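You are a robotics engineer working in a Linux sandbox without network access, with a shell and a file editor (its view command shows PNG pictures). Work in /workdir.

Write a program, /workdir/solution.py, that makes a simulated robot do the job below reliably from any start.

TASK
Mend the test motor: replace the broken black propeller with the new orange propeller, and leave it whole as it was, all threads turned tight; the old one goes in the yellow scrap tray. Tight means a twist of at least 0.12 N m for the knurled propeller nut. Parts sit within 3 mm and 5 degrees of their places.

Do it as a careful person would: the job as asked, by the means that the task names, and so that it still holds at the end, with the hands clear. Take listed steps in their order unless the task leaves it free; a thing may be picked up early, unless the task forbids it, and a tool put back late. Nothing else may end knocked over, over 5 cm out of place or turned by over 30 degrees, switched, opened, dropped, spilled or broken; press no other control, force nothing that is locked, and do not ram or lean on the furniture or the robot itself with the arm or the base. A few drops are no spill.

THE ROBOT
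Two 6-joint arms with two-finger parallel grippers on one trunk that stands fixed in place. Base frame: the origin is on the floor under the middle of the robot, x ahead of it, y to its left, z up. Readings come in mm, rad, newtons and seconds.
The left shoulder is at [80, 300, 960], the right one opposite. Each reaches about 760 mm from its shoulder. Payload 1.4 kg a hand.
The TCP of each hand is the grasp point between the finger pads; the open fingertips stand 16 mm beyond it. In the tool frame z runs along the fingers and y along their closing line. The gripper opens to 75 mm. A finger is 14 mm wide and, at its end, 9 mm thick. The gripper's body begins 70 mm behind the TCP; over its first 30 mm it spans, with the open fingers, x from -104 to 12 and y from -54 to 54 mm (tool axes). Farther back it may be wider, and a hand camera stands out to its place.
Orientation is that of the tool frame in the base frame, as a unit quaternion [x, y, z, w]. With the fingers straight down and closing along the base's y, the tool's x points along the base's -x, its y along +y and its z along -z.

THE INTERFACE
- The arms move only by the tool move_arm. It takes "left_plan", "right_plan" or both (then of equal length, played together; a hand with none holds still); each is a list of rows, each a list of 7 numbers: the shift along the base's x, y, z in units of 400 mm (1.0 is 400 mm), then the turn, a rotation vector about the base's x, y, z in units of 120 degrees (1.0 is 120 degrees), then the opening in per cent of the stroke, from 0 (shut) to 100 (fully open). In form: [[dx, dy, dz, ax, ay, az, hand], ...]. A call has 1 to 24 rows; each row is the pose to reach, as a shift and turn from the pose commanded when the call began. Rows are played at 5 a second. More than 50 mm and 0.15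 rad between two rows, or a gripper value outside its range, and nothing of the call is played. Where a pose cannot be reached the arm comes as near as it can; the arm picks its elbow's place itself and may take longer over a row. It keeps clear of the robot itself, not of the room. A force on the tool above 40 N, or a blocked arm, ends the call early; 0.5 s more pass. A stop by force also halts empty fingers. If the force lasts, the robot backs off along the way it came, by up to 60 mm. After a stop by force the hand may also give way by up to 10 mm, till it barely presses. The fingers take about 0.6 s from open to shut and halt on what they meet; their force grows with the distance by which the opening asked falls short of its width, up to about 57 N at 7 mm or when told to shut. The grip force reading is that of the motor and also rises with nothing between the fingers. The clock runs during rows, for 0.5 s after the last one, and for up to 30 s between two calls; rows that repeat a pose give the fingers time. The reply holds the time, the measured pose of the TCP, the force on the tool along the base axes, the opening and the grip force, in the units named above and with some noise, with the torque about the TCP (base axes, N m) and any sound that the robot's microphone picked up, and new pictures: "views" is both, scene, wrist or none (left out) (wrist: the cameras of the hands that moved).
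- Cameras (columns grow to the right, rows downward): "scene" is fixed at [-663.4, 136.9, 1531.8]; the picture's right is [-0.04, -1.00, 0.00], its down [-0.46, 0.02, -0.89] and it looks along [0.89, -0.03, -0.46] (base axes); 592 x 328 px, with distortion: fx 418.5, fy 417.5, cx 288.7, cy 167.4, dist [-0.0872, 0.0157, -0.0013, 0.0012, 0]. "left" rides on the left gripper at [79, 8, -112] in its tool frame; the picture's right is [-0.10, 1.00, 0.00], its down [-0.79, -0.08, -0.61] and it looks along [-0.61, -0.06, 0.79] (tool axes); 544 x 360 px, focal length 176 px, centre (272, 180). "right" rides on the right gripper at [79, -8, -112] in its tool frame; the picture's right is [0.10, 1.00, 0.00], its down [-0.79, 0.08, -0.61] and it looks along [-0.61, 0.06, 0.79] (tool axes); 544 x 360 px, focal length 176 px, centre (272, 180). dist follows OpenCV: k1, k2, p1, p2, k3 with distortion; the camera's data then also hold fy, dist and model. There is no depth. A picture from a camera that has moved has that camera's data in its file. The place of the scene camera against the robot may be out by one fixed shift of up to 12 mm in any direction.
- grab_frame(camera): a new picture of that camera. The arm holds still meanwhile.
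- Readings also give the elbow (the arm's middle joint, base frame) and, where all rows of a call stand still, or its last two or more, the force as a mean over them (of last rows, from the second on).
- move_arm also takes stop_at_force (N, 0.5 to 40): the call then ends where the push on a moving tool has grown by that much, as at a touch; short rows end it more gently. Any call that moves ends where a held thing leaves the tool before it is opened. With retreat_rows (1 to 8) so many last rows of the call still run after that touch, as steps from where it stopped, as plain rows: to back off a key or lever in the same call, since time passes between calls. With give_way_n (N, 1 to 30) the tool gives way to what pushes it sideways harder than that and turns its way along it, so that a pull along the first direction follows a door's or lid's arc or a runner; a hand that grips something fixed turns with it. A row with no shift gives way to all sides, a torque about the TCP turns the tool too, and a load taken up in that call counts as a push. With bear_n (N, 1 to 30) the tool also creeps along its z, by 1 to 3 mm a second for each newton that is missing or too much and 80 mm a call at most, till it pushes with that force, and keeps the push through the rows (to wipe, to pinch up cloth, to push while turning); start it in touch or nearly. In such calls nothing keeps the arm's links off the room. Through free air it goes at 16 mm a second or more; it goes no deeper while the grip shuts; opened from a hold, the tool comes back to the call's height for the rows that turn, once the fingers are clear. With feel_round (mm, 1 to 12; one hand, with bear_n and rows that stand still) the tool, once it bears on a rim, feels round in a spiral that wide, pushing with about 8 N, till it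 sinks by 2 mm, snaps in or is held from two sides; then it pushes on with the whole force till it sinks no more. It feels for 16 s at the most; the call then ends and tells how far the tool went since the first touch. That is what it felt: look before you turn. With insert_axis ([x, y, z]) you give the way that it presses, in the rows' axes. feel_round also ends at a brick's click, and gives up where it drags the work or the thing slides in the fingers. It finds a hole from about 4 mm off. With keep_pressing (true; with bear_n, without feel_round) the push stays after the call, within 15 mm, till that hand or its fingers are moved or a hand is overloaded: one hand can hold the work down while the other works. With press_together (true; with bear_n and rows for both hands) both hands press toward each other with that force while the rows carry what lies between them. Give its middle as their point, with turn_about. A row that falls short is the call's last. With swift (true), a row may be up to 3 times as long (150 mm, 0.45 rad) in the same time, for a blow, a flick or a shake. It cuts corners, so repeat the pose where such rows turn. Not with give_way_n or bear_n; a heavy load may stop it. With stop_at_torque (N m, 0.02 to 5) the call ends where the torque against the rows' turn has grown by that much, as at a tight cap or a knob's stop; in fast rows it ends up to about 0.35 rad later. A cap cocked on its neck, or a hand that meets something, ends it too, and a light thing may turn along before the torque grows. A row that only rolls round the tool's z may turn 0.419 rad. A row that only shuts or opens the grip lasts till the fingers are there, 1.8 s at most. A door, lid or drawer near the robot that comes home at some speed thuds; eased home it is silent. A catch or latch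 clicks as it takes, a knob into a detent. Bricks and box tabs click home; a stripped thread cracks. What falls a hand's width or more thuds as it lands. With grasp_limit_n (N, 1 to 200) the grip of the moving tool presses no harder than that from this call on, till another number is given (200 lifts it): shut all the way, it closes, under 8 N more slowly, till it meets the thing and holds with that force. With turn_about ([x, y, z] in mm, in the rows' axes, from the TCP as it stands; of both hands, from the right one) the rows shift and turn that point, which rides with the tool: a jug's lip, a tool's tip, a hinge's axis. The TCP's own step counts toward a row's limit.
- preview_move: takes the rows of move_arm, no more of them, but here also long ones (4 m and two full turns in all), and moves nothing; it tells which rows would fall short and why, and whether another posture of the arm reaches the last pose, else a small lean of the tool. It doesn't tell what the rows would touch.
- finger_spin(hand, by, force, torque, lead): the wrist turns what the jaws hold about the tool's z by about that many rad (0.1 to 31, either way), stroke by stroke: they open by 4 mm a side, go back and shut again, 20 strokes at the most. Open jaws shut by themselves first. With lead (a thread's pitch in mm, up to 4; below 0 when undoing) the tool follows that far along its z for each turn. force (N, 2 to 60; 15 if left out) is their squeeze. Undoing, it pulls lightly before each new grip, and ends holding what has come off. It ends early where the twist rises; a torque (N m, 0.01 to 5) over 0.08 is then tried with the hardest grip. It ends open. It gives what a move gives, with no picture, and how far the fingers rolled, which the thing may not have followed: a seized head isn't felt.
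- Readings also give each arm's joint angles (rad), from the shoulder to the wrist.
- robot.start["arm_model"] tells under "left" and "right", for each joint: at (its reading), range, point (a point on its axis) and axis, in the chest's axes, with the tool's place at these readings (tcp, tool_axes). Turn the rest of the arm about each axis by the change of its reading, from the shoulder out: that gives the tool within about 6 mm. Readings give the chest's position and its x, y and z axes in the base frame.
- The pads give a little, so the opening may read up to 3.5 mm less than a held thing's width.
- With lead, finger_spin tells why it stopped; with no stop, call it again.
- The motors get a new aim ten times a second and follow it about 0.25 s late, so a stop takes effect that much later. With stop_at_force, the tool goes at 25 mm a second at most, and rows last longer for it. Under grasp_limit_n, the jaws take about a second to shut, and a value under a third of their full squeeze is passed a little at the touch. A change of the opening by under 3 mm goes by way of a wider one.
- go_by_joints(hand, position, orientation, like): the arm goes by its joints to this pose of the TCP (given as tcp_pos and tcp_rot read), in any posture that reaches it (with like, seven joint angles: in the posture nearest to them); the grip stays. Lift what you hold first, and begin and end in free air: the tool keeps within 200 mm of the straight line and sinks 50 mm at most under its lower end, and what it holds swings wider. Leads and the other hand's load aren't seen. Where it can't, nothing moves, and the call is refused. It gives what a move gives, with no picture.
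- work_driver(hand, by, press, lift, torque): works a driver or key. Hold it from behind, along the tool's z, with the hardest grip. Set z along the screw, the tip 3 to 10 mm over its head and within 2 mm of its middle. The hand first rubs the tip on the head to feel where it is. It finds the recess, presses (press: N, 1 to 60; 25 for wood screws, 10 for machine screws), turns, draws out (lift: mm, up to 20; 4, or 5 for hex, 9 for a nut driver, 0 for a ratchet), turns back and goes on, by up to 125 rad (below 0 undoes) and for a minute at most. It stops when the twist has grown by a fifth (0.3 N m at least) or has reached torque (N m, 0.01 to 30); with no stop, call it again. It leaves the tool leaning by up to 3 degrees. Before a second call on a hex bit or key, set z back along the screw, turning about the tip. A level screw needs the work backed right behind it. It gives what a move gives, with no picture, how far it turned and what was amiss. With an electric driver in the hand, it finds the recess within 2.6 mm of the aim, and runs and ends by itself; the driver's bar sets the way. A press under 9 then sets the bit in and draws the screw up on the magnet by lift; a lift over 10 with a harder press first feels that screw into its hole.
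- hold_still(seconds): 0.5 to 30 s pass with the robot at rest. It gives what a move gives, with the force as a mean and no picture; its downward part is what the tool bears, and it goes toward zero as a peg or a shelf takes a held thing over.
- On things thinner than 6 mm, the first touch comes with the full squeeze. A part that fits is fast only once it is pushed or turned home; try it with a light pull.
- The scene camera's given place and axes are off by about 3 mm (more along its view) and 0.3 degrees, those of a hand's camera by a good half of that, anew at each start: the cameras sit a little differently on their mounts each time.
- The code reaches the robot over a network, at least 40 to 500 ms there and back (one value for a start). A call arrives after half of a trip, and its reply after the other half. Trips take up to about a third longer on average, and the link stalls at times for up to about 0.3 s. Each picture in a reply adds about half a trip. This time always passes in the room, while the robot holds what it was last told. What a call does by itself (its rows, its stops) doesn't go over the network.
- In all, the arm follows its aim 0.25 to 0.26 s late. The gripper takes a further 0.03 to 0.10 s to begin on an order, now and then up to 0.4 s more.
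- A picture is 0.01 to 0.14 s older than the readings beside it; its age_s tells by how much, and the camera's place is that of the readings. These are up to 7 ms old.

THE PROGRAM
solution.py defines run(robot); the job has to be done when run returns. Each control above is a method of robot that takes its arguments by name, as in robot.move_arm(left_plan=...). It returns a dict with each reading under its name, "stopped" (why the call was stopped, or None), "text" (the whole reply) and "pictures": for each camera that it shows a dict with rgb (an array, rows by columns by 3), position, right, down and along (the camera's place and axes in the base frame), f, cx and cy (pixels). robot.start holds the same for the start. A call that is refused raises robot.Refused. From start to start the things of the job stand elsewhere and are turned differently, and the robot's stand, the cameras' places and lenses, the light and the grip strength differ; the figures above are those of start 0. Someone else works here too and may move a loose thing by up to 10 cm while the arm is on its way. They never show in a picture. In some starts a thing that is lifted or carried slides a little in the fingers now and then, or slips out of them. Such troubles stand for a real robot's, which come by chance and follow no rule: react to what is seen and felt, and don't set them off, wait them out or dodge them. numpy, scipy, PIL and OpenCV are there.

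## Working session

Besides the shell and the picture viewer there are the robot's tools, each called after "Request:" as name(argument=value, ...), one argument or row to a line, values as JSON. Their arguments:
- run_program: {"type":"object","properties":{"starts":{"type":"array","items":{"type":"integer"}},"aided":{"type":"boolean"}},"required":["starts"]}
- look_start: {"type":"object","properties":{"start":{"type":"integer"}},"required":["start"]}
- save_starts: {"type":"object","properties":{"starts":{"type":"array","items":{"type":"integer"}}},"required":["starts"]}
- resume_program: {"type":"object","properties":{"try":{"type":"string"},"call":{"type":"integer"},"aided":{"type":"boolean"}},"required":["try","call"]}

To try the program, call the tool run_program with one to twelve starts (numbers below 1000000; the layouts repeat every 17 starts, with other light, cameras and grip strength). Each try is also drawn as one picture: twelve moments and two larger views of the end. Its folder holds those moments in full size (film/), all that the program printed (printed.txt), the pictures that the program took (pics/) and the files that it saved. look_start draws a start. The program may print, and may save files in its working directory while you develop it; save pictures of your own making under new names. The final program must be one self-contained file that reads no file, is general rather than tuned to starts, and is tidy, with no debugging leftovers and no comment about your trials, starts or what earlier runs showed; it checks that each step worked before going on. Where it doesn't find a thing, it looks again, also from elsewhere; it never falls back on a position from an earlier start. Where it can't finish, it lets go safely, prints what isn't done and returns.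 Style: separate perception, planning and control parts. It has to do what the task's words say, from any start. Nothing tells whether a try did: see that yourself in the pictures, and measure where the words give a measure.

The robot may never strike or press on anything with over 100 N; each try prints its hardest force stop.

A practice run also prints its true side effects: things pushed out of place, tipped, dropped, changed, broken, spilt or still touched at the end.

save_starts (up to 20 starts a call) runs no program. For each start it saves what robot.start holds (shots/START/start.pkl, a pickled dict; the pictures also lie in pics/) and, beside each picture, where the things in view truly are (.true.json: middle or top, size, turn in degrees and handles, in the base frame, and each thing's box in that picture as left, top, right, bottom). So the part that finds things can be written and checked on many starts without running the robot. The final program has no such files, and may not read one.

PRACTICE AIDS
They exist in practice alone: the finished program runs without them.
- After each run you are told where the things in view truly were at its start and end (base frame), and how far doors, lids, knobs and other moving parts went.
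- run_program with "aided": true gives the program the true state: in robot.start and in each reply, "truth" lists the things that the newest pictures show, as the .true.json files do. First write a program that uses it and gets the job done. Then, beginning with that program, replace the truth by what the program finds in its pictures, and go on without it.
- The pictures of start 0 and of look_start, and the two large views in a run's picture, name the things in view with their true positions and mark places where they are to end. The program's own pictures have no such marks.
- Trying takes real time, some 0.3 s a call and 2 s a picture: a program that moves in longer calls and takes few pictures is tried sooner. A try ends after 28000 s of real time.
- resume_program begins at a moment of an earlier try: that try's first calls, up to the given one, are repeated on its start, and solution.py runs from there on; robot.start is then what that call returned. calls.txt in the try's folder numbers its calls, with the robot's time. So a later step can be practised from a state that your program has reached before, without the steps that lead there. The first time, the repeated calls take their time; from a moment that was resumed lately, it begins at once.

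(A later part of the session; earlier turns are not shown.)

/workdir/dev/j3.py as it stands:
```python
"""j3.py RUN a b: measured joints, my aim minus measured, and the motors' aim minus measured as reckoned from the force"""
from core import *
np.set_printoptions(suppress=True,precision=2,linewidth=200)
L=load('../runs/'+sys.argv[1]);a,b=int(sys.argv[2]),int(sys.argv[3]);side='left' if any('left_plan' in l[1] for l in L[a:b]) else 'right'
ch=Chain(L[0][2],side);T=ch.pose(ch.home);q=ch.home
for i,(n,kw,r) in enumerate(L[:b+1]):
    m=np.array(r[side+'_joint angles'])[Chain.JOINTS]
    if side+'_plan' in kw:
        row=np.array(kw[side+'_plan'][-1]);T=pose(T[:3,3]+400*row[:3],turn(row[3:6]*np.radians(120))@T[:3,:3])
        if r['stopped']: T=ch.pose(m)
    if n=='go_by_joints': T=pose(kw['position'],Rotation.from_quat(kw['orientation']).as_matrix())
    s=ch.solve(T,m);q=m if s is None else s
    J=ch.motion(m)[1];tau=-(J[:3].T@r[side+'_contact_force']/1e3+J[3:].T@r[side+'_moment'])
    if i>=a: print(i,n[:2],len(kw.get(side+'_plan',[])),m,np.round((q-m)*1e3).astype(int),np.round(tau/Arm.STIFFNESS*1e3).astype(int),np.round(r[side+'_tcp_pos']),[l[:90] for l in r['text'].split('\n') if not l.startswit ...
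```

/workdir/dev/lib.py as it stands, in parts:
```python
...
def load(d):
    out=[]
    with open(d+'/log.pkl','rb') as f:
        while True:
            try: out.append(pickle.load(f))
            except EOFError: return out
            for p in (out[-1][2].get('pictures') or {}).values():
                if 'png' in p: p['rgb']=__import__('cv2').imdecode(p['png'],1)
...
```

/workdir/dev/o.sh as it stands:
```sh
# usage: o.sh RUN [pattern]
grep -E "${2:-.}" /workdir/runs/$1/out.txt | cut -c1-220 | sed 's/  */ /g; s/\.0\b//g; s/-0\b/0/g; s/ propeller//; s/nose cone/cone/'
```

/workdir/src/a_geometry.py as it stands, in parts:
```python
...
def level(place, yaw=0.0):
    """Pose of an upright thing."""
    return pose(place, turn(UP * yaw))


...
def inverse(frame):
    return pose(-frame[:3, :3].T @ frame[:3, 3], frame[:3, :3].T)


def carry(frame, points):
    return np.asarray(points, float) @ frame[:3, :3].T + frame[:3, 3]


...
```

```bash
cd /workdir; sh dev/o.sh 044_start34 "." | tail -42 | cut -c1-170; echo; sh dev/o.sh 044_start120 "." | grep -v screw | tail -n +22 | cut -c1-170 | head -120
```

```text
 235 564 sees orange [139.6 -127.3 26] y97 t3.2 TRUE [139.3 -126.6 25.5] y-83 t0
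 238 570 took orange [135 -76.1 37.8] y96 t16.6 askew op 18.3
 241 576 hold [-48.8 2.3 20.2] d [0.5 1 2.2 0.1 0.9 -1.8] at [141.2 -121.8 69.4] y95 t3 TRUE [140 -121.6 68.5] y-85 t1
 241 576 spot orange [-100 -124 0] y90 t0
 245 586 hold [-48.3 1.8 20.2] d [0.5 0.6 0 0.1 0.4 0.7] at [-95.8 -118.9 35.9] y89 t0.5 TRUE [-95.5 -119.5 33.5] y-91 t3
 253 597 sees orange [-102.9 -123.8 0.5] y102 t0.5 TRUE [-102.5 -123.7 0.5] y-79 t0
 258 608 sees orange [-103 -124 0.8] y102 t1.1 TRUE [-102.5 -123.7 0.5] y-79 t0
 261 611 sees orange [-103.1 -124 1.3] y102 t1.7 TRUE [-102.5 -123.7 0.5] y-79 t0
 266 619 took orange [-103.6 -123 19.1] y102 t0.1 square op 16.9
 269 624 hold [-1.1 0.1 18.1] d [0 0.1 0.3 0.1 -1 0.1] at [-103.4 -121.8 40.4] y102 t1.7 TRUE [-103.2 -121.6 39.5] y-78 t1
 273 632 hold [-1.7 0.1 18.1] d [0.6 0 0 0.1 1.6 0.1] at [0.4 -2.4 150.4] y90 t2.1 TRUE [-1.4 -1.4 151.5] y-90 t2
 275 635 hold [-2.2 0.2 18.1] d [0.5 0.1 0 0.2 0.6 0.1] at [0.9 0.3 134.2] y90 t0.7 TRUE [-1.4 1.4 134.5] y-90 t1
 278 638 aimed [0 0 132] [0.2 0.2 132.2] y90 t0.7
 279 641 push 121 -> [0.5 0.8 127] y90 t0.6 [1, -1.6, 5.9]
 281 644 hold [-2.7 0.1 17.5] d [0.5 0 0.6 0.1 0.6 0.1] at [0.5 0.5 135.3] y90 t0.8 TRUE [0.7 0.7 134.5] y-90 t0
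 283 646 aimed [0 0 132] [0 0.5 131.8] y90 t0.9
 284 649 push 121 -> [0.2 0.9 127.3] y90 t0.7 [2.2, -1.4, 6.9]
 286 651 hold [-2.7 0.1 17.2] d [0 0 0.3 0.1 0 0] at [0.7 0.7 135] y90 t0.6 TRUE [0 2.8 134.5] y-90 t1
 287 653 aimed [0 1.2 132] [0.2 1.5 131.7] y90 t0.5
 288 655 push 121 -> [0.1 2.1 127.8] y90 t0.5 [2.6, -2.2, 7.3]
 290 658 hold [-2.6 0.1 17.2] d [0.1 0 0.1 0.1 0.2 0] at [0.4 1.3 135.5] y90 t0.2 TRUE [0 2.8 135.5] y-90 t1
 298 667 aimed [0 -1.2 132] [0.3 -1.3 131.7] y90 t0.9
 299 669 push 121 -> [0.1 -1.4 120.8] y90 t0.1 [0.5, 0.1, 0.2]
 300 671 push 114 -> [0.1 -1.2 114] y90 t0.1 [0.2, 0.7, 0.5]
 301 675 push 93 -> [0.3 -1.2 97.7] y89 t0.3 [1.1, 0.8, 4.4]
 305 680 seated orange TRUE [0 0 97.5] y-90 t0
 305 680 STEP 5 put the nut on and tighten it
 310 694 sees nut [-124.5 12.9 11.4] y35 t89.3 TRUE [-120.9 7.8 5] y34 t90
 313 697 sees nut [-124.1 12.8 11.4] y34 t89.4 TRUE [-120.9 7.8 5] y34 t90
 316 702 took nut [-120 6.4 22.9] y124 t0.6 askew op 22.8
 319 708 hold [6.9 0.1 10.9] d [0.3 0.5 0.8 0.2 0.1 0] at [-123.8 11.8 55.2] y34 t89.3 TRUE [-120.2 7.1 49] y34 t90
 319 708 spot nut [-31.5 -100.9 6.4] y105 t36.7
 323 746 hold [6.8 0.1 10.9] d [0.1 0 0.1 0.1 0 0] at [-44.8 -106 35.2] y105 t36.8 TRUE [-39.6 -104.7 34] y38 t38
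Mishap: a pose is out of reach.
Mishap: a pose is out of reach.
Mishap: a pose is out of reach.
Mishap: a pose is out of reach.
Mishap: a pose is out of reach.
 329 756 FAILED
Mishap: a pose is out of reach.
Mishap: a pose is out of reach.
 329 756 END

 210 477 hold [0.3 0.2 19.8] d [0.3 0.1 0.1 0 0.2 0] at [15.3 206.1 96.4] y-1 t32.7 TRUE [23 203 94.5] y179 t32
 210 477 sees scrap tray [49.4 211.6 5.7] y0 t1.3 
 212 483 hold [2.8 0 19.5] d [-2.5 0.2 0.3 0 0.9 0.2] at [15.3 212.8 74.4] y-4 t31.7 TRUE [25 210 74.5] y177 t31
 212 483 sees scrap tray [49.2 212.8 4.3] y-1 t0.9 
 219 497 sees scrap tray [50.5 211.6 3.5] y0 t1.3 
 219 497 sees black [22.1 201.7 7.4] y2 t0.5 TRUE [33 203 3.5] y-178 t0
 219 497 STEP 4 fit the new
 219 497 shove nut [70.3 151.5 18.9] y-172 t29.9[-76.6 -14.5 0]
 224 537 (no stand)
 224 537 MISSES nut [57.3 153.2 11] y-49 t87.9 TRUE [54 152 0] y7 t0
 229 547 FOUND nut [59.1 153.3 7.3] y108 t89.9 TRUE [54 152 0] y7 t0 1 2 views 0.86
 229 547 shove nut [29 153.8 18.7] y167 t18.8[76.3 -16 0]
 233 587 sees nut [58.6 153.5 7.3] y107 t89.9 TRUE [54 152 0] y7 t0
 236 590 MISSES nut [58.6 153.5 7.3] y107 t89.9 TRUE [54 152 0] y7 t0
 242 604 (no stand)
 246 612 FOUND nut [124.1 133.9 13.1] y-1 t1.3 TRUE [124 135 0] y-9 t0 1 2 views 0.82
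 250 647 (no stand)
 250 647 sees nut [125.4 136 13.1] y-1 t1.3 TRUE [124 135 0] y-9 t0
 253 651 (no stand)
 253 651 sees nut [124.6 136.3 13.1] y-1 t1.4 TRUE [124 135 0] y-9 t0
 259 659 took nut [118.3 132.5 18.9] y-144 t34.6 askew op 22.2
 262 665 (no stand)
 262 665 hold [-1.7 0.2 8.4] d [-1.5 0 0.2 0 0.1 0] at [108.5 125.9 45.8] y-1 t3 TRUE [106 123 32] y-9 t2
 262 665 spot nut [-87.2 -141.6 14.6] y-147 t110
 267 685 hold [-1.6 0.4 8.1] d [0.3 0 0.1 0.1 0.3 0] at [-83.9 -148.7 47.2] y-146 t110.7 TRUE [-84 -143 41] y-148 t70
 279 705 FOUND nut [-82.1 -145.9 13] y-173 t90.2 TRUE [-82 -139 5] y-171 t90 1 2 views 0.91
 284 722 sees orange [138.2 -86 26.3] y75 t2.5 TRUE [138 -87 25.5] y-104 t0
 287 725 sees orange [138.2 -86.4 26.1] y75 t2.3 TRUE [138 -87 25.5] y-104 t0
 291 732 took orange [123.6 -132.4 42.5] y-105 t18.7 askew op 18.6
 294 738 hold [-48.6 2.4 15.5] d [0.3 0.5 0.9 0.2 0.4 0.1] at [132.6 -84.3 68.4] y75 t2.3 TRUE [133 -85 67.5] y-104 t0
 294 738 spot orange [44 -184 0] y-105 t0
 299 756 hold [-48.4 1.7 15.5] d [0.1 0.6 0.2 0.3 0.4 0.7] at [51.7 -184 36.7] y-106 t1.1 TRUE [51 -184 34.5] y74 t0
 307 769 sees orange [48.4 -186.1 0.5] y-105 t0.3 TRUE [49 -185 0.5] y75 t0
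 313 786 (no stand)
 313 786 sees orange [49.4 -184.8 0.6] y-105 t0.4 TRUE [49 -185 0.5] y75 t0
 316 789 (no stand)
 316 789 sees orange [49.4 -184.6 0.9] y-105 t1 TRUE [49 -185 0.5] y75 t0
 319 795 took orange [48.9 -184.9 20.1] y-104 t0.3 square op 17
 322 800 hold [0.2 0.3 19.5] d [0.4 0.3 0.2 0.1 0.4 0] at [47.8 -184.1 46.9] y-105 t0.6 TRUE [48 -185 46.5] y75 t0
 326 808 hold [0.7 0.2 19.8] d [0.5 0.1 0.3 0.1 0.4 5] at [-1 0.2 145.7] y-85 t0.3 TRUE [-1 0 143.5] y95 t0
 328 810 hold [0.4 0.1 19.4] d [0.3 0 0.4 0.1 1.7 0] at [1.4 1.5 140] y-89 t2.2 TRUE [1 1 138.5] y91 t1
 335 818 aimed [0 0 132] [0.2 0.4 132.5] y-90 t0.2
 336 821 push 121 -> [0.1 0 123.8] y-90 t0.3 [0.9, 0.5, 0.2]
 337 823 push 114 -> [0.9 0.6 111.5] y-90 t0.1 [-2.5, -1.5, 0.5]
 338 826 push 93 -> [0.4 0.3 99.4] y-90 t0.3 [0.4, 0.7, 5.1]
 342 832 seated orange TRUE [0 0 97.5] y94 t0
 342 832 STEP 5 put the nut on and tighten it
 347 842 sees nut [-82.2 -145.6 13] y-172 t90.1 TRUE [-82 -139 5] y-171 t90
 350 846 sees nut [-82.4 -145.8 13.1] y-172 t90.3 TRUE [-82 -139 5] y-171 t90
 353 851 took nut [-82.2 -136.5 23.4] y-82 t17.1 askew op 22.6
 356 856 hold [5.3 0.9 12.3] d [0.7 0.1 0.4 0.1 0 0] at [-81.4 -138.4 60] y-172 t90.3 TRUE [-81 -132 52] y-172 t90
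 356 856 spot nut [-64.6 -126.3 4.2] y165 t22.9
Mishap: the arm was stopped (stopped in row 9 (right hand): the held thing left the tool; the commanded pose is now the measured one).
 370 894 FOUND nut [-74.6 -153.3 -1.3] y-2 t1.8 TRUE [-76 -153 0] y148 t180 1 2 views 0.85
 373 905 (no stand)
 373 905 sees nut [-77.3 -152.7 -1.2] y-1 t1.8 TRUE [-76 -153 0] y148 t180
 376 908 (no stand)
 376 908 sees nut [-77.8 -151.7 -1.2] y-1 t1.7 TRUE [-76 -153 0] y148 t180
 379 913 took nut [-78.3 -152.1 18.3] y-89 t0.4 square op 22.8
 382 919 hold [0 0.3 19.4] d [0.4 0.3 0.1 0.1 0 0] at [-78.3 -152.4 43.5] y91 t0.2 TRUE [-78 -153 44] y149 t180
 386 926 hold [0.1 0.4 19.3] d [0 0.1 0 0 0 0] at [0.8 0.2 144.8] y124 t0.2 TRUE [-1 0 144] y-178 t180
 388 929 hold [0.1 0.4 19.3] d [0.1 0 0.1 0 0 0] at [0.5 1.1 136] y124 t0.4 TRUE [1 1 137] y-178 t180
 396 938 aimed [0 0 132] [0.3 0.1 132.6] y124 t0.2
 397 941 push 121 -> [1.2 0.6 127.2] y123 t0.4 [2.1, 1.5, 5.5]
 399 944 hold [0.4 0.4 18.5] d [0.3 0 0 0 0 0] at [1.8 0.7 134.1] y124 t0.1 TRUE [2 0 133] y-178 t180
 402 947 aimed [0 0 132] [0.3 0.3 130.6] y124 t0
 403 950 push 121 -> [0.4 0.1 120.6] y124 t0.1 [2, 0.1, 0.2]
 404 952 push 114 -> [0.2 0.2 116.3] y123 t0 [0.4, 0, 0]
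 753 1546 hold [0 0.1 18.1] d [0.1 0.4 0.1 0.1 0 0] at [-1.3 0.4 154.8] y124 t0.6 TRUE [-2 0 154] y-32 t180
 753 1546 spot nut [-76 -124 0] y105 t0
 756 1562 hold [0 0.2 18] d [0 0.1 0.1 0 0 0] at [-75.3 -123.2 38.6] y105 t0.7 TRUE [-75 -124 39] y-51 t179
Mishap: the hand has run into something.
 762 1573 hold [0 0.3 18] d [0.1 0.1 0.1 0 0 0] at [-61.8 -128.5 73.3] y104 t4.4 TRUE [-62 -129 73] y-51 t176
 762 1573 spot nut [-76 -124 0] y105 t0
 764 1585 hold [0 0.3 17.9] d [0 0 0.1 0 0 0] at [-75 -122.1 30.6] y105 t0.3 TRUE [-75 -123 30] y-51 t180
 772 1598 sees nut [-67.7 -125.8 0] y105 t0 
 781 1622 sees nut [-67.4 -125.8 0] y105 t0.1 
 784 1626 sees nut [-67.4 -126.1 0.1] y105 t0.2 
 792 1636 took nut [-66.4 -126.3 20.3] y80 t0.8 square op 22.9
 795 1642 hold [-1 0.1 20.1] d [0.9 0.1 0.1 0 0 0] at [-65.7 -127.1 44.3] y-100 t0 TRUE [-66 -127 44] y-51 t179
 801 1659 hold [-1 0.2 20.1] d [0 0.1 0 0 0 0] at [0.7 0.6 145.1] y123 t0.4 TRUE [-1 0 144] y173 t179
 803 1662 hold [0.9 0.2 20.1] d [0.1 0 0 0 0.1 0] at [0.3 0.4 134.1] y124 t0.2 TRUE [0 0 133] y173 t179
 808 1669 aimed [0 0 132] [0.3 0.3 132.2] y124 t0.2
 809 1671 push 121 -> [1.6 0.7 127.9] y124 t0.6 [1.8, 0.9, 3.4]
 811 1674 hold [0.9 0.2 20] d [0 0 0 0 0.1 0] at [0.3 1.3 135.1] y124 t0.3 TRUE [0 2 134] y173 t179
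 816 1680 aimed [0 0 132] [0.1 0.2 130.8] y124 t0.3
 817 1683 push 121 -> [-1 0.5 128.3] y124 t0.1 [0.2, 1.3, 3.2]
 819 1685 hold [-1.1 0.2 20.3] d [0.2 0 0 0 0 0] at [-1.6 0.9 133.8] y124 t0.4 TRUE [-2 -1 133] y173 t179
 827 1694 aimed [0.7 1 132] [0.6 1 132.4] y123 t0.1
 828 1697 push 121 -> [0 1.4 124.9] y124 t0.3 [0.9, 1, 0.6]
 829 1700 push 114 -> [0.1 1.4 118] y124 t0.4 [0.1, 0.3, 0.8]
1181 2300 hold [0.5 0.1 19.3] d [0.3 0.1 0.1 0 0 0] at [0.1 1 154.1] y123 t0.3 TRUE [0 1 154] y-57 t180
1181 2300 spot nut [-76 -124 0] y105 t0
1184 2316 hold [0.5 0.2 19.2] d [0 0.1 0.1 0 0.1 0] at [-76.5 -122.5 37.3] y105 t0.5 TRUE [-76 -123 37] y-75 t179
1192 2329 sees nut [-75.4 -123.8 0] y105 t0.1 TRUE [-75 -124 0] y-75 t180
Mishap: the nut's thread does not catch, so it is upside down.
1200 2374 sees nut [-75.5 -122.9 12] y105 t0.2 TRUE [-75 -124 0] y-75 t180
1203 2379 sees nut [-73.4 -123.9 12] y105 t0.2 TRUE [-75 -124 0] y-75 t180
1206 2384 took nut [-75.6 -126.9 19] y80 t17.3 askew op 22.7
1209 2390 hold [0.4 1.4 7.4] d [0.5 0.5 0.1 0.2 0.1 0] at [-76.8 -129.4 55.1] y105 t0.7 TRUE [-78 -129 43] y-75 t180
1209 2390 spot nut [-88.3 -117.6 14.6] y-37 t110
1214 2418 hold [0.7 0.6 7.4] d [0.6 0.6 0.1 0.2 0.1 0] at [-86.9 -129.4 44.8] y-38 t110.4 TRUE [-86 -124 36] y143 t110
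1226 2441 FOUND nut [-83.2 -122.4 11.9] y-179 t88.9 TRUE [-83 -115 5] y-180 t90 1 2 views 0.96
1231 2458 sees nut [-83.7 -122.2 12] y179 t88.9 TRUE [-83 -115 5] y-180 t90
Mishap: the hand has run into something.
1238 2473 sees nut [-83.3 -121.6 12] y178 t89 TRUE [-83 -115 5] y-180 t90
Mishap: the hand has run into something.
1240 2477 FAILED
1245 2489 END
```

```bash
cd /workdir/dev; python j3.py 044_start34 320 329 | cut -c1-150; echo; python j3.py 044_start120 754 762| cut -c1-150; echo;  python j3.py 044_start120 1228 1240| cut -c1-150
```

```text
320 mo 8 [0.66 0.37 1.62 1.15 1.59 0.45] [  8 -17 -11   4  -3  13] [  2  -6  -5   0 -14   4] [307.  88. 922.] []
321 mo 15 [0.81 0.8  1.06 1.5  2.48 2.02] [  7  16 -15   6  22  13] [  5  -3  -7 -45   3   9] [436.  58. 925.] []
322 mo 9 [0.81 1.08 1.09 1.31 2.47 2.  ] [ -6  23 -26   7  -1  -3] [  2  -4 -10 -62   7  12] [438.  58. 792.] []
323 mo 1 [0.81 1.08 1.09 1.31 2.47 2.  ] [ -6  23 -26   7  -1  -3] [  6  -9 -15 -82  10  15] [438.  58. 792.] []
324 mo 2 [0.78 1.08 1.14 1.26 2.47 1.96] [ -4 -14 -11   5  13  -5] [ -8   3   8  56  13 -12] [442.  73. 782.] []
325 mo 6 [0.78 1.11 1.11 1.23 2.47 1.96] [-5 15 -6  0  1 -7] [  7  -1  -6 -48  -9   7] [446.  68. 771.] []
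326 mo 10 [0.78 1.13 1.12 1.22 2.48 1.95] [ -5  21   6 -10   4  -2] [  9   1  -8 -68 -13   8] [446.  71. 763.] []
327 mo 2 [0.78 1.13 1.12 1.22 2.48 1.95] [ 0  2 -2 -3  7  0] [  5  -8 -12 -64  11  15] [445.  71. 765.] []
328 mo 2 [0.78 1.13 1.12 1.22 2.48 1.95] [-1  2 -2  0  7  0] [-1  2  2  5 -1  1] [446.  70. 764.] []
329 mo 6 [0.81 1.14 1.05 1.32 2.47 2.  ] [  4  13  -9   8 -10  12] [ 10  -8 -13 -70  -1  12] [436.  55. 776.] []

754 mo 10 [ 0.48  0.28  1.72  1.13  1.57 -1.33] [  0 -15  10  -9   1   7] [-4 -1  4 38 11  7] [ 375. -183.  926.] []
755 mo 9 [ 0.49  0.48  2.    0.64  1.57 -1.32] [ 2 20 -1 -1 -1 -1] [-1  9  5 -2  2  3] [ 374. -179.  797.] []
756 mo 1 [ 0.49  0.48  2.    0.64  1.57 -1.32] [ 2 20 -1 -1 -1 -1] [-1  7  4  0  5  0] [ 374. -179.  797.] []
757 mo 2 [ 0.49  0.5   2.    0.62  1.57 -1.33] [  0  39   9 -20 -10  -7] [  0  31  14 -16 -11   0] [ 377. -180.  790.] []
758 mo 8 [ 0.49  0.52  2.01  0.56  1.61 -1.33] [ 10  72  19 -26 -47 -11] [  9  63  22 -46 -63 -13] [ 386. -182.  784.] []
759 mo 2 [ 0.48  0.51  2.01  0.56  1.62 -1.32] [  5  16  -2  -9 -21  -3] [  4  25  13  15 -22   0] [ 388. -185.  790.] []
760 mo 11 [ 0.48  0.46  1.99  0.63  1.62 -1.32] [  5 -13 -17  14  -4  -2] [ -1  -3  -5 -15   3  -6] [ 388. -186.  809.] []
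761 mo 6 [ 0.49  0.41  1.96  0.72  1.62 -1.32] [  7 -13 -17  14  -4   7] [ 0 -5 -4 -2 -1  2] [ 387. -184.  832.] []
762 mo 1 [ 0.49  0.41  1.96  0.72  1.62 -1.32] [  7 -13 -17  14  -4   7] [ 0 -8 -6 -7 10 -3] [ 387. -184.  832.] []

1228 mo 5 [ 0.64  0.47  1.55  1.28  1.81 -0.91] [  5  18 -18  11  11  -3] [  4  -5  -9 -29   8  -8] [ 364. -163.  922.] []
1229 mo 8 [ 0.65  0.62  1.74  0.92  1.82 -0.91] [ -1  57  22 -40   1  -6] [ -4  51  23 -16 -27  -2] [ 370. -159.  823.] []
1230 mo 2 [ 0.65  0.63  1.74  0.88  1.83 -0.9 ] [ -1  49  22   0  -9 -10] [-3 39 21 13 -7 -9] [ 376. -156.  819.] []
1231 mo 1 [ 0.65  0.63  1.74  0.88  1.83 -0.9 ] [ -1  49  22   0  -9 -10] [  0  41  16 -20 -16 -12] [ 376. -156.  819.] []
1232 mo 3 [ 0.64  0.63  1.75  0.84  1.81 -0.89] [-23 110  44 -52 -19  -3] [-17 111  48 -18 -20   2] [ 377. -155.  814.] []
1233 mo 3 [ 0.64  0.62  1.75  0.85  1.82 -0.89] [ -1  14   5 -14  -5   1] [-3 23 10  8  5  1] [ 377. -154.  817.] []
1234 mo 11 [ 0.65  0.56  1.68  0.99  1.81 -0.88] [  7 -12 -10   7  -6   9] [-3 -3 -4 -8 14  1] [ 376. -150.  855.] []
1235 go 0 [ 0.65  0.56  1.68  0.99  1.81 -0.89] [ 2 -1  1  1  0  2] [-3  5  6 13  3  2] [ 377. -151.  855.] []
1236 mo 6 [ 0.64  0.63  1.74  0.92  1.8  -0.88] [ -6  58  19 -25  -7  -1] [ -6  56  25 -15 -13   2] [ 368. -159.  820.] []
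1237 mo 2 [ 0.64  0.63  1.74  0.92  1.8  -0.88] [ -6  58  19 -25  -7  -1] [-10  56  27  -4   8  -1] [ 368. -159.  820.] []
1238 mo 1 [ 0.64  0.63  1.74  0.92  1.8  -0.88] [ -6  58  19 -25  -7  -1] [-8 58 29  6 -3  1] [ 368. -159.  820.] []
1239 mo 3 [ 0.64  0.62  1.76  0.88  1.8  -0.89] [-20 120  35 -85   8  -3] [-25 114  43 -66  18  -3] [ 370. -160.  816.] []
1240 mo 3 [ 0.64  0.61  1.75  0.89  1.8  -0.89] [ -3  14   7 -18   2   3] [-2 32 14 -5 -7  3] [ 369. -159.  820.] []
```

```bash
cd /workdir; cat dev/mont.py | head -20; cd dev; python - <<'E'
from core import *
L=load('../runs/044_start120')
import glob
P=sorted(glob.glob('../runs/044_start120/pics/*.png'));print(len(P),P[-3:])
k=0
for i,(n,kw,r) in enumerate(L):
    if i and kw.get('views'):
        k+=1
        if i in(342,347,370,756,762,1231,1238): print(i,k,[ (t['name'],t.get('yaw')) for t in r.get('truth',[]) if 'orange' in t['name']])
E
```

```text
"""montage: mont.py RUN first last [scale]"""
import sys,glob,cv2,numpy as np,os
run,a,b=sys.argv[1],int(sys.argv[2]),int(sys.argv[3]);s=float(sys.argv[4]) if len(sys.argv)>4 else 0.5
fs=[f for f in sorted(glob.glob('/workdir/runs/%s/pics/*.png'%run),key=lambda f:int(os.path.basename(f).split('_')[0])) if a<=int(os.path.basename(f).split('_')[0])<=b]
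ims=[]
for f in fs:
    im=cv2.resize(cv2.imread(f),(int(544*s),int(360*s)),interpolation=cv2.INTER_AREA);cv2.putText(im,os.path.basename(f).split('_')[0],(3,15),0,0.5,(0,255,255),2);ims.append(im)
n=max(1,int(1400//ims[0].shape[1]))
while len(ims)%n: ims.append(ims[0]*0)
cv2.imwrite('/workdir/dev/m.png',np.vstack([np.hstack(ims[i:i+n]) for i in range(0,len(ims),n)]));print(len(fs))
138 ['../runs/044_start120/pics/966_right.png', '../runs/044_start120/pics/976_right.png', '../runs/044_start120/pics/997_right.png']
342 57 [('orange propeller', 94.0)]
347 58 [('orange propeller', 94.0)]
370 62 [('orange propeller', 94.0)]
756 92 [('orange propeller', 59.0)]
762 93 [('orange propeller', 69.0)]
1231 134 [('orange propeller', 170.0)]
1238 135 [('orange propeller', 170.0)]
```

```bash
cd /workdir; sh dev/o.sh 044_start37 "." | grep -v screw | tail -n 22 | cut -c1-170; ls runs/044_start37 | grep search | tr '\n' ' '; cd dev; python - <<'E'
from core import *
L=load('../runs/044_start37')
T={t['name']:t for t in L[0][2]['truth']}
S=inverse(level([*T['red nose cone']['centre'][:2],740],np.radians(T['red nose cone']['yaw']+90)))
for i,(n,kw,r) in enumerate(L):
    if 166<i<200 and kw.get('views'):
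        print(i,[(t['name'][-4:],np.round(carry(S,t['centre'])),t['tilt']) for t in r.get('truth',[]) if t['name'] in('knurled propeller nut','red nose cone')])
E
ls ../runs/044_start37/pics | grep png | sort -n | tr '\n' ' ' | cut -c1-900
```

```text
Mishap: the nut is nowhere to be seen.
 222 592 (no stand)
 244 678 (no stand)
 247 691 (no stand)
 260 746 (no stand)
Mishap: the nut is nowhere to be seen.
 283 825 (no stand)
 286 836 (no stand)
 299 887 (no stand)
Mishap: the nut is nowhere to be seen.
 307 914 (no stand)
 322 967 (no stand)
 325 980 (no stand)
 337 1031 (no stand)
Mishap: the nut is nowhere to be seen.
 339 1039 FAILED
 345 1058 (no stand)
 367 1142 (no stand)
 370 1154 (no stand)
 382 1210 (no stand)
Mishap: the nut is nowhere to be seen.
 386 1224 END
search_14.pkl search_177.pkl search_179.pkl search_182.pkl search_184.pkl search_186.pkl search_188.pkl search_190.pkl search_193.pkl search_195.pkl search_197.pkl search_199.pkl search_202.pkl search_204.pkl search_206.pkl search_208.pkl search_212.pkl search_214.pkl search_216.pkl search_222.pkl search_224.pkl search_227.pkl search_229.pkl search_231.pkl search_233.pkl search_235.pkl search_238.pkl search_240.pkl search_242.pkl search_244.pkl search_247.pkl search_249.pkl search_251.pkl search_254.pkl search_257.pkl search_260.pkl search_262.pkl search_268.pkl search_270.pkl search_272.pkl search_274.pkl search_277.pkl search_279.pkl search_281.pkl search_283.pkl search_286.pkl search_288.pkl search_290.pkl search_293.pkl search_297.pkl search_299.pkl search_301.pkl search_307.pkl search_309.pkl search_311.pkl search_313.pkl search_316.pkl search_318.pkl search_320.pkl search_322.pkl search_325.pkl search_327.pkl search_329.pkl search_332.pkl search_335.pkl search_337.pkl search_339.pkl search_345.pkl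 search_347.pkl search_350.pkl search_352.pkl search_354.pkl search_356.pkl search_358.pkl search_361.pkl search_363.pkl search_365.pkl search_367.pkl search_370.pkl search_372.pkl search_374.pkl search_377.pkl search_380.pkl search_382.pkl search_384.pkl search_40.pkl 174 [(' nut', array([ -21., -105.,   11.]), 90), ('cone', array([-23., -77.,  21.]), 0)]
177 [(' nut', array([ -21., -105.,   11.]), 90), ('cone', array([-23., -77.,  21.]), 0)]
179 [(' nut', array([ -21., -105.,   11.]), 90), ('cone', array([-23., -77.,  21.]), 0)]
182 [(' nut', array([ -21., -105.,   11.]), 90), ('cone', array([-23., -77.,  21.]), 0)]
184 [(' nut', array([ -21., -105.,   11.]), 90), ('cone', array([-23., -77.,  21.]), 0)]
186 [(' nut', array([ -21., -105.,   11.]), 90), ('cone', array([-23., -77.,  21.]), 0)]
188 [(' nut', array([ -21., -105.,   11.]), 90), ('cone', array([-23., -77.,  21.]), 0)]
190 [(' nut', array([ -21., -105.,   11.]), 90), ('cone', array([-23., -77.,  21.]), 0)]
193 [(' nut', array([ -21., -105.,   11.]), 90), ('cone', array([-23., -77.,  21.]), 0)]
195 [(' nut', array([ -21., -105.,   11.]), 90), ('cone', array([-23., -77.,  21.]), 0)]
197 [(' nut', array([ -21., -105.,   11.]), 90), ('cone', array([-23., -77.,  21.]), 0)]
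199 [(' nut', array([ -21., -105.,   11.]), 90), ('cone', array([-23., -77.,  21.]), 0)]
000_left.png 000_right.png 000_scene.png 005_left.png 009_right.png 012_right.png 016_right.png 019_right.png 024_right.png 028_right.png 036_right.png 049_right.png 053_right.png 058_right.png 061_right.png 073_right.png 085_right.png 098_right.png 110_right.png 122_right.png 133_right.png 145_right.png 156_right.png 167_right.png 179_right.png 190_right.png 199_right.png 208_right.png 212_right.png 214_right.png 218_right.png 220_right.png 222_right.png 225_right.png 227_right.png 230_right.png 233_right.png 235_right.png 237_right.png 241_right.png 243_right.png 245_right.png 248_right.png 252_right.png 254_right.png 257_right.png 260_right.png 263_right.png 265_right.png 269_right.png 271_right.png 273_right.png 275_right.png 277_right.png 281_right.png 283_right.png 285_right.png 288_right.png 291_right.png 293_right.png 295_right.png 299_right.png 302_right.png 305_right.png 307_ri
```

```bash
cd /workdir; python dev/mont.py 044_start37 218 235 0.8
```

```text
8
```

View /workdir/dev/m.png

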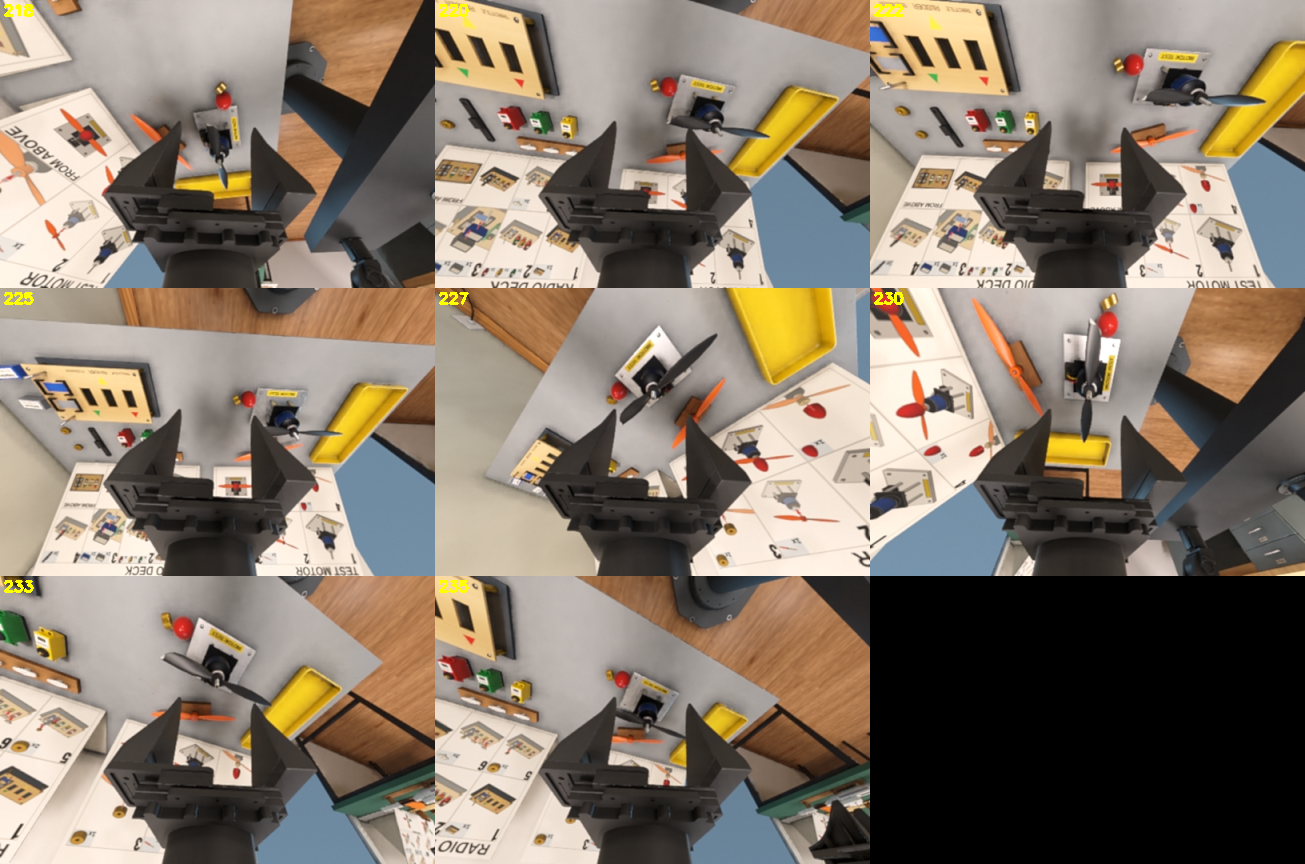

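```bash
cd /workdir/dev; python - <<'E'
from core import *
import glob,os,json
def pics(run):
    L=load('../runs/'+run)
    P=sorted(glob.glob('../runs/%s/pics/*.png'%run),key=lambda f:int(os.path.basename(f).split('_')[0]))[3:]
    I=[i for i,(n,kw,r) in enumerate(L) if i and kw.get('views')]
    print(len(P),len(I));return dict(zip(I,P)),L
ims=[]
for run,calls in (('044_start120',(376,382,386,388,1203,1209)),('044_start32',(177,180,188)),('044_start22',())):
    D,L=pics(run)
    for c in calls:
        if c in D:
            im=cv2.imread(D[c])[110:230,212:332];im=cv2.resize(im,None,fx=3.5,fy=3.5,interpolation=cv2.INTER_CUBIC);cv2.putText(im,'%s %d'%(run[-3:],c),(3,15),0,0.5,(0,255,255),2);ims.append(im)
while len(ims)%3: ims.append(ims[0]*0)
cv2.imwrite('m.png',np.vstack([np.hstack(ims[i:i+3]) for i in range(0,len(ims),3)]))
E
```

```text
135 135
36 36
132 132
```

View /workdir/dev/m.png

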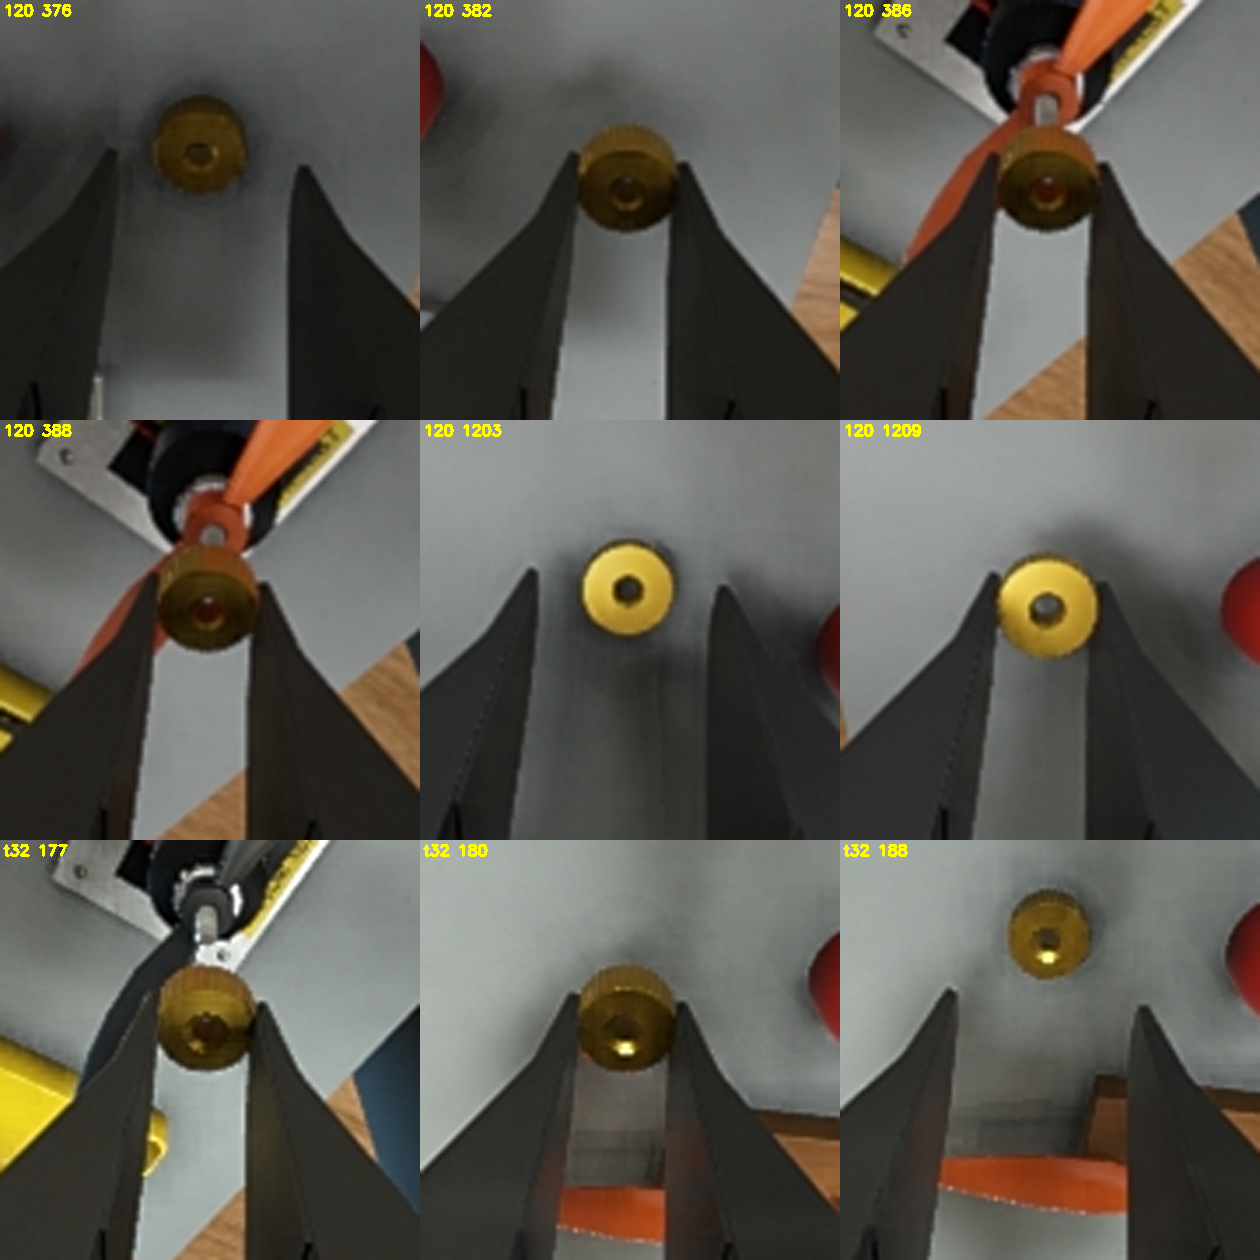

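```bash
cd /workdir/dev; python - <<'E'
from core import *
for run,a,b in(('044_start120',400,757),('044_start33',0,9999)):
  L=load('../runs/'+run);o=[]
  for i,(n,kw,r) in enumerate(L):
    if a<i<b and kw.get('views'):
        T={t['name']:t for t in r.get('truth',[])}
        if 'knurled propeller nut' in T and 'orange propeller' in T and T['orange propeller']['centre'][2]>830 and T['knurled propeller nut']['centre'][2]>830: o.append('%d:%.0f/%.0f'%(i,T['knurled propeller nut']['centre'][2]-746,T['orange propeller']['yaw']))
  print(' '.join(o))
E
sh o.sh 044_start120 screw | awk '$1>404 && $1<760' | awk 'NR%8==0' | cut -c1-90 | head -30
```

```text
408:109/94 419:109/-65 429:109/115 439:109/-36 449:109/149 459:109/-30 469:109/170 479:109/-3 489:109/-146 510:109/54 531:109/-99 552:109/94 573:109/-70 594:109/127 615:109/-36 636:109/161 658:109/-8 679:109/174 700:109/24 721:109/-140 742:109/57 744:109/57 753:154/59
329:150/-90 331:135/-90 336:135/-90 343:136/-90 348:135/-90 354:136/-90 360:136/-90 366:135/-90 377:137/-90 387:134/-90 392:135/-90 398:137/-90 405:115/-90 416:115/-90 426:114/-90 436:114/-90 446:113/-90 458:113/-90 468:112/-90 478:112/-90 488:111/-90 509:111/-90 530:110/-90 551:110/-90 572:109/-90 580:109/-90 632:109/-90 634:109/-90
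 433 1012 screw -1.07 M 0.04 lag 15 z 131.5 op 22.6 [1.2, 1.8, 2.2]
 462 1079 screw -1.07 M 0.02 lag 12 z 130.5 op 22 [-4.5, -3.7, 0.7]
 484 1131 screw -1.07 M 0.02 lag 19 z 129.2 op 22 [0.6, 1.6, 2.1]
 499 1156 screw 0.23 M 0.00 lag 16 z 129.9 op 22.1 [3.1, 2.2, 2.8]
 514 1180 screw 0.23 M 0.00 lag 13 z 129.5 op 22 [-3.3, -1.9, 0.5]
 522 1190 screw 0.23 M 0.01 lag 11 z 129.3 op 21.9 [3.3, 2.5, 2.9]
 537 1215 screw 0.23 M 0.01 lag 15 z 128.6 op 22.1 [-3.8, -2.6, 2.1]
 545 1225 screw 0.23 M 0.04 lag 12 z 128.4 op 22.1 [2.7, 1.5, 2.5]
 560 1250 screw 0.23 M 0.02 lag 13 z 127.2 op 21.9 [-1.6, 0.9, 1.7]
 568 1260 screw 0.23 M 0.00 lag 16 z 126.5 op 21.9 [3.5, 1.4, 2.4]
 583 1284 screw 0.23 M 0.03 lag 11 z 128.4 op 21.8 [3.1, 1.7, 3.5]
 598 1308 screw 0.23 M 0.02 lag 10 z 127.1 op 22 [0.8, -1.5, 1.5]
 606 1319 screw 0.23 M 0.03 lag 12 z 126.8 op 22.1 [4.5, 1.3, 3.8]
 621 1343 screw 0.23 M 0.03 lag 9 z 128.5 op 22.3 [-4, -2, 0.4]
 629 1354 screw 0.23 M 0.06 lag 17 z 128.3 op 22.3 [3.8, 3.1, 2.8]
 645 1379 screw 0.23 M 0.05 lag 16 z 130 op 21.9 [1.8, 1.5, 4.9]
 653 1390 screw 0.23 M 0.02 lag 9 z 129.6 op 21.9 [1.9, 2, 3.6]
 668 1414 screw 0.23 M 0.03 lag 13 z 128.5 op 22.3 [3.9, 1.8, 3.9]
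 683 1438 screw 0.23 M 0.06 lag 11 z 127 op 22.4 [-4.1, -1.6, 0.4]
 691 1448 screw 0.23 M 0.05 lag 10 z 126.9 op 22.4 [3.4, 1.8, 2.6]
 706 1472 screw 0.23 M 0.04 lag 13 z 126.6 op 22.5 [-3.8, -2.2, 0.3]
 714 1483 screw 0.23 M 0.03 lag 8 z 126 op 22.5 [-3.2, -1.7, 0.1]
 729 1507 screw 0.23 M 0.05 lag 9 z 127.3 op 22.7 [-4.1, -2.6, 1.1]
 737 1517 screw 0.23 M 0.00 lag 14 z 126.9 op 22.7 [2.3, 0.7, 2.8]
```

```bash
cd /workdir; for d in runs/04[24]_start*; do awk '/STEP 5/{s=1} /STEP 6/{s=0} s && /push 114/{printf "%s(%s) ", $8, $NF}' $d/out.txt; done | tr -d ']'; echo; cat dev/lib.py | head -60; cat dev/core.py
```

```text
110.0(2.2) 117.7(3.3) 114.4(2.3) 116.8(6.7) 115.5(1.6) 114.0(1.5) 115.6(3.3) 115.6(3.3) 115.2(3.3) 115.6(3.3) 116.3(0.0) 118.0(0.8) 113.3(0.3) 116.5(5.5) 116.2(0.1) 115.7(3.1) 116.0(4.2) 115.2(1.2) 124.3(10.3) 124.5(11.3) 124.3(8.3) 124.3(9.3) 124.6(8.9) 113.9(0.0) 115.2(2.8) 
import numpy as np, pickle, os
from scipy.spatial.transform import Rotation as Rot
DOWN=Rot.from_quat([0,1,0,0])
def rx(d): return Rot.from_euler('x',d,degrees=True)
def ry(d): return Rot.from_euler('y',d,degrees=True)
def rz(d): return Rot.from_euler('z',d,degrees=True)
class Log:
    """wraps the robot, pickles every reply"""
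    def __init__(s,r): s.r=r; s.start=r.start; s.Refused=r.Refused; s.f=open('log.pkl','wb'); s.n=0; s.put('start',{},r.start)
    def put(s,name,kw,rep):
        s.last=rep;rep=dict(rep)
        if name!='start' and rep.get('pictures'): rep['pictures']={k:dict(p,rgb=None,png=__import__('cv2').imencode('.webp',p['rgb'],[64,92])[1]) for k,p in rep['pictures'].items()}
        pickle.dump((name,kw,rep),s.f); s.f.flush()
    def __getattr__(s,name):
        def f(**kw):
            rep=getattr(s.r,name)(**kw); s.n+=1; s.put(name,kw,rep); return rep
        return f
def load(d):
    out=[]
    with open(d+'/log.pkl','rb') as f:
        while True:
            try: out.append(pickle.load(f))
            except EOFError: return out
            for p in (out[-1][2].get('pictures') or {}).values():
                if 'png' in p: p['rgb']=__import__('cv2').imdecode(p['png'],1)
class Arm:
    def __init__(s,robot,side):
        s.r=robot;s.side=side;s.last=robot.start;s.open=min(100,s.last[side+'_opening']/0.75)
        s.cp=s.p.copy(); s.cR=s.R
    @property
    def p(s): return np.array(s.last[s.side+'_tcp_pos'])
    @property
    def R(s): return Rot.from_quat(s.last[s.side+'_tcp_rot'])
    def show(s,tag=''):
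        L=s.last;k=s.side
        print(tag,'t',L['t'],'p',s.p,'err',(s.p-s.cp).round(1),np.degrees((s.R*s.cR.inv()).as_rotvec()).round(1),'F',L[k+'_contact_force'],'M',L[k+'_moment'],'op',L[k+'_opening'],L[k+'_grip_force'],L['stopped'])
    def extra(s):
        skip=('t:','left_','right_','chest','head','left joints','right joints','truth')
        return ' | '.join(l[:400] for l in s.last['text'].split('\n') if not l.startswith(skip))
    def play(s,poses,views=None,**k):
        rows=[list((np.array(p)-s.cp)/400)+list((R*s.cR.inv()).as_rotvec()/(2*np.pi/3))+[s.open] for p,R in poses]
        kw={s.side+'_plan':[[float(x) for x in r] for r in rows]}
        if views: kw['views']=views
        s.last=s.r.move_arm(**kw,**k)
        s.cp=np.array(poses[-1][0],float); s.cR=poses[-1][1]
        return s.last
    def go(s,p,R=None,views=None,step=35,hold=0,tag='go',**k):
        R=s.cR if R is None else R
        d=np.array(p,float)-s.cp; w=(R*s.cR.inv()).as_rotvec()
        n=int(max(np.linalg.norm(d)/step,np.linalg.norm(w)/0.12))+1
        poses=[(s.cp+d*(i+1)/n,Rot.from_rotvec(w*(i+1)/n)*s.cR) for i in range(n)]
        poses+=[poses[-1]]*hold
        while len(poses)>24:
            s.play(poses[:24],**k); poses=poses[24:]
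        s.play(poses,views,**k); s.show(tag)
        e=s.extra()
        if e: print('    ',e)
        return s.last
from kin import Kin,J,rodr
BAND=np.array([3,11,6.5,5.5,5,6])/1000
"""loads the src parts into one namespace, plus drawing helpers"""
import glob,pickle,sys
for _f in sorted(glob.glob('/workdir/src/[a-z]_*.py')): exec(compile(open(_f).read(),_f,'exec'))
from lib import load
np.set_printoptions(suppress=True,precision=2,linewidth=200)
def draw(view,items,s=4,pad=12,crop=None):
    uv=np.concatenate([view.project(carry(T,view.outline(T,sh)[0])) for T,sh in items]+[np.zeros((0,2))])
    if len(uv) and not crop: x0,y0=np.maximum(uv.min(0).astype(int)-pad,0);x1,y1=uv.max(0).astype(int)+pad
    else: x0,y0,x1,y1=crop or (0,0,544,360)
    im=cv2.resize(view.rgb[y0:y1,x0:x1,::-1].copy(),None,fx=s,fy=s,interpolation=cv2.INTER_CUBIC)
    for u in uv: cv2.circle(im,tuple((((u-[x0,y0]+.5)*s-.5)*8).astype(int)),7,(0,255,0),-1,shift=3)
    return np.ascontiguousarray(im[::-1,::-1])
def label(im,t):
    cv2.putText(im,t,(3,14),0,0.5,(0,0,0),3);cv2.putText(im,t,(3,14),0,0.5,(0,255,255),1);return im
def sheet(ims,cols,path='/workdir/dev/m.png',size=None,labels=None):
    if size: ims=[cv2.resize(np.ascontiguousarray(i),None,fx=size/max(i.shape[:2]),fy=size/max(i.shape[:2]),interpolation=cv2.INTER_AREA) for i in ims]
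    if labels: ims=[label(np.ascontiguousarray(i),str(t)) for i,t in zip(ims,labels)]
    H=max(i.shape[0] for i in ims);W=max(i.shape[1] for i in ims)
    ims=[cv2.copyMakeBorder(np.ascontiguousarray(i),0,H-i.shape[0],0,W-i.shape[1],0) for i in ims]
    while len(ims)%cols: ims.append(ims[0]*0)
    cv2.imwrite(path,np.vstack([np.hstack(ims[r:r+cols]) for r in range(0,len(ims),cols)]))
```

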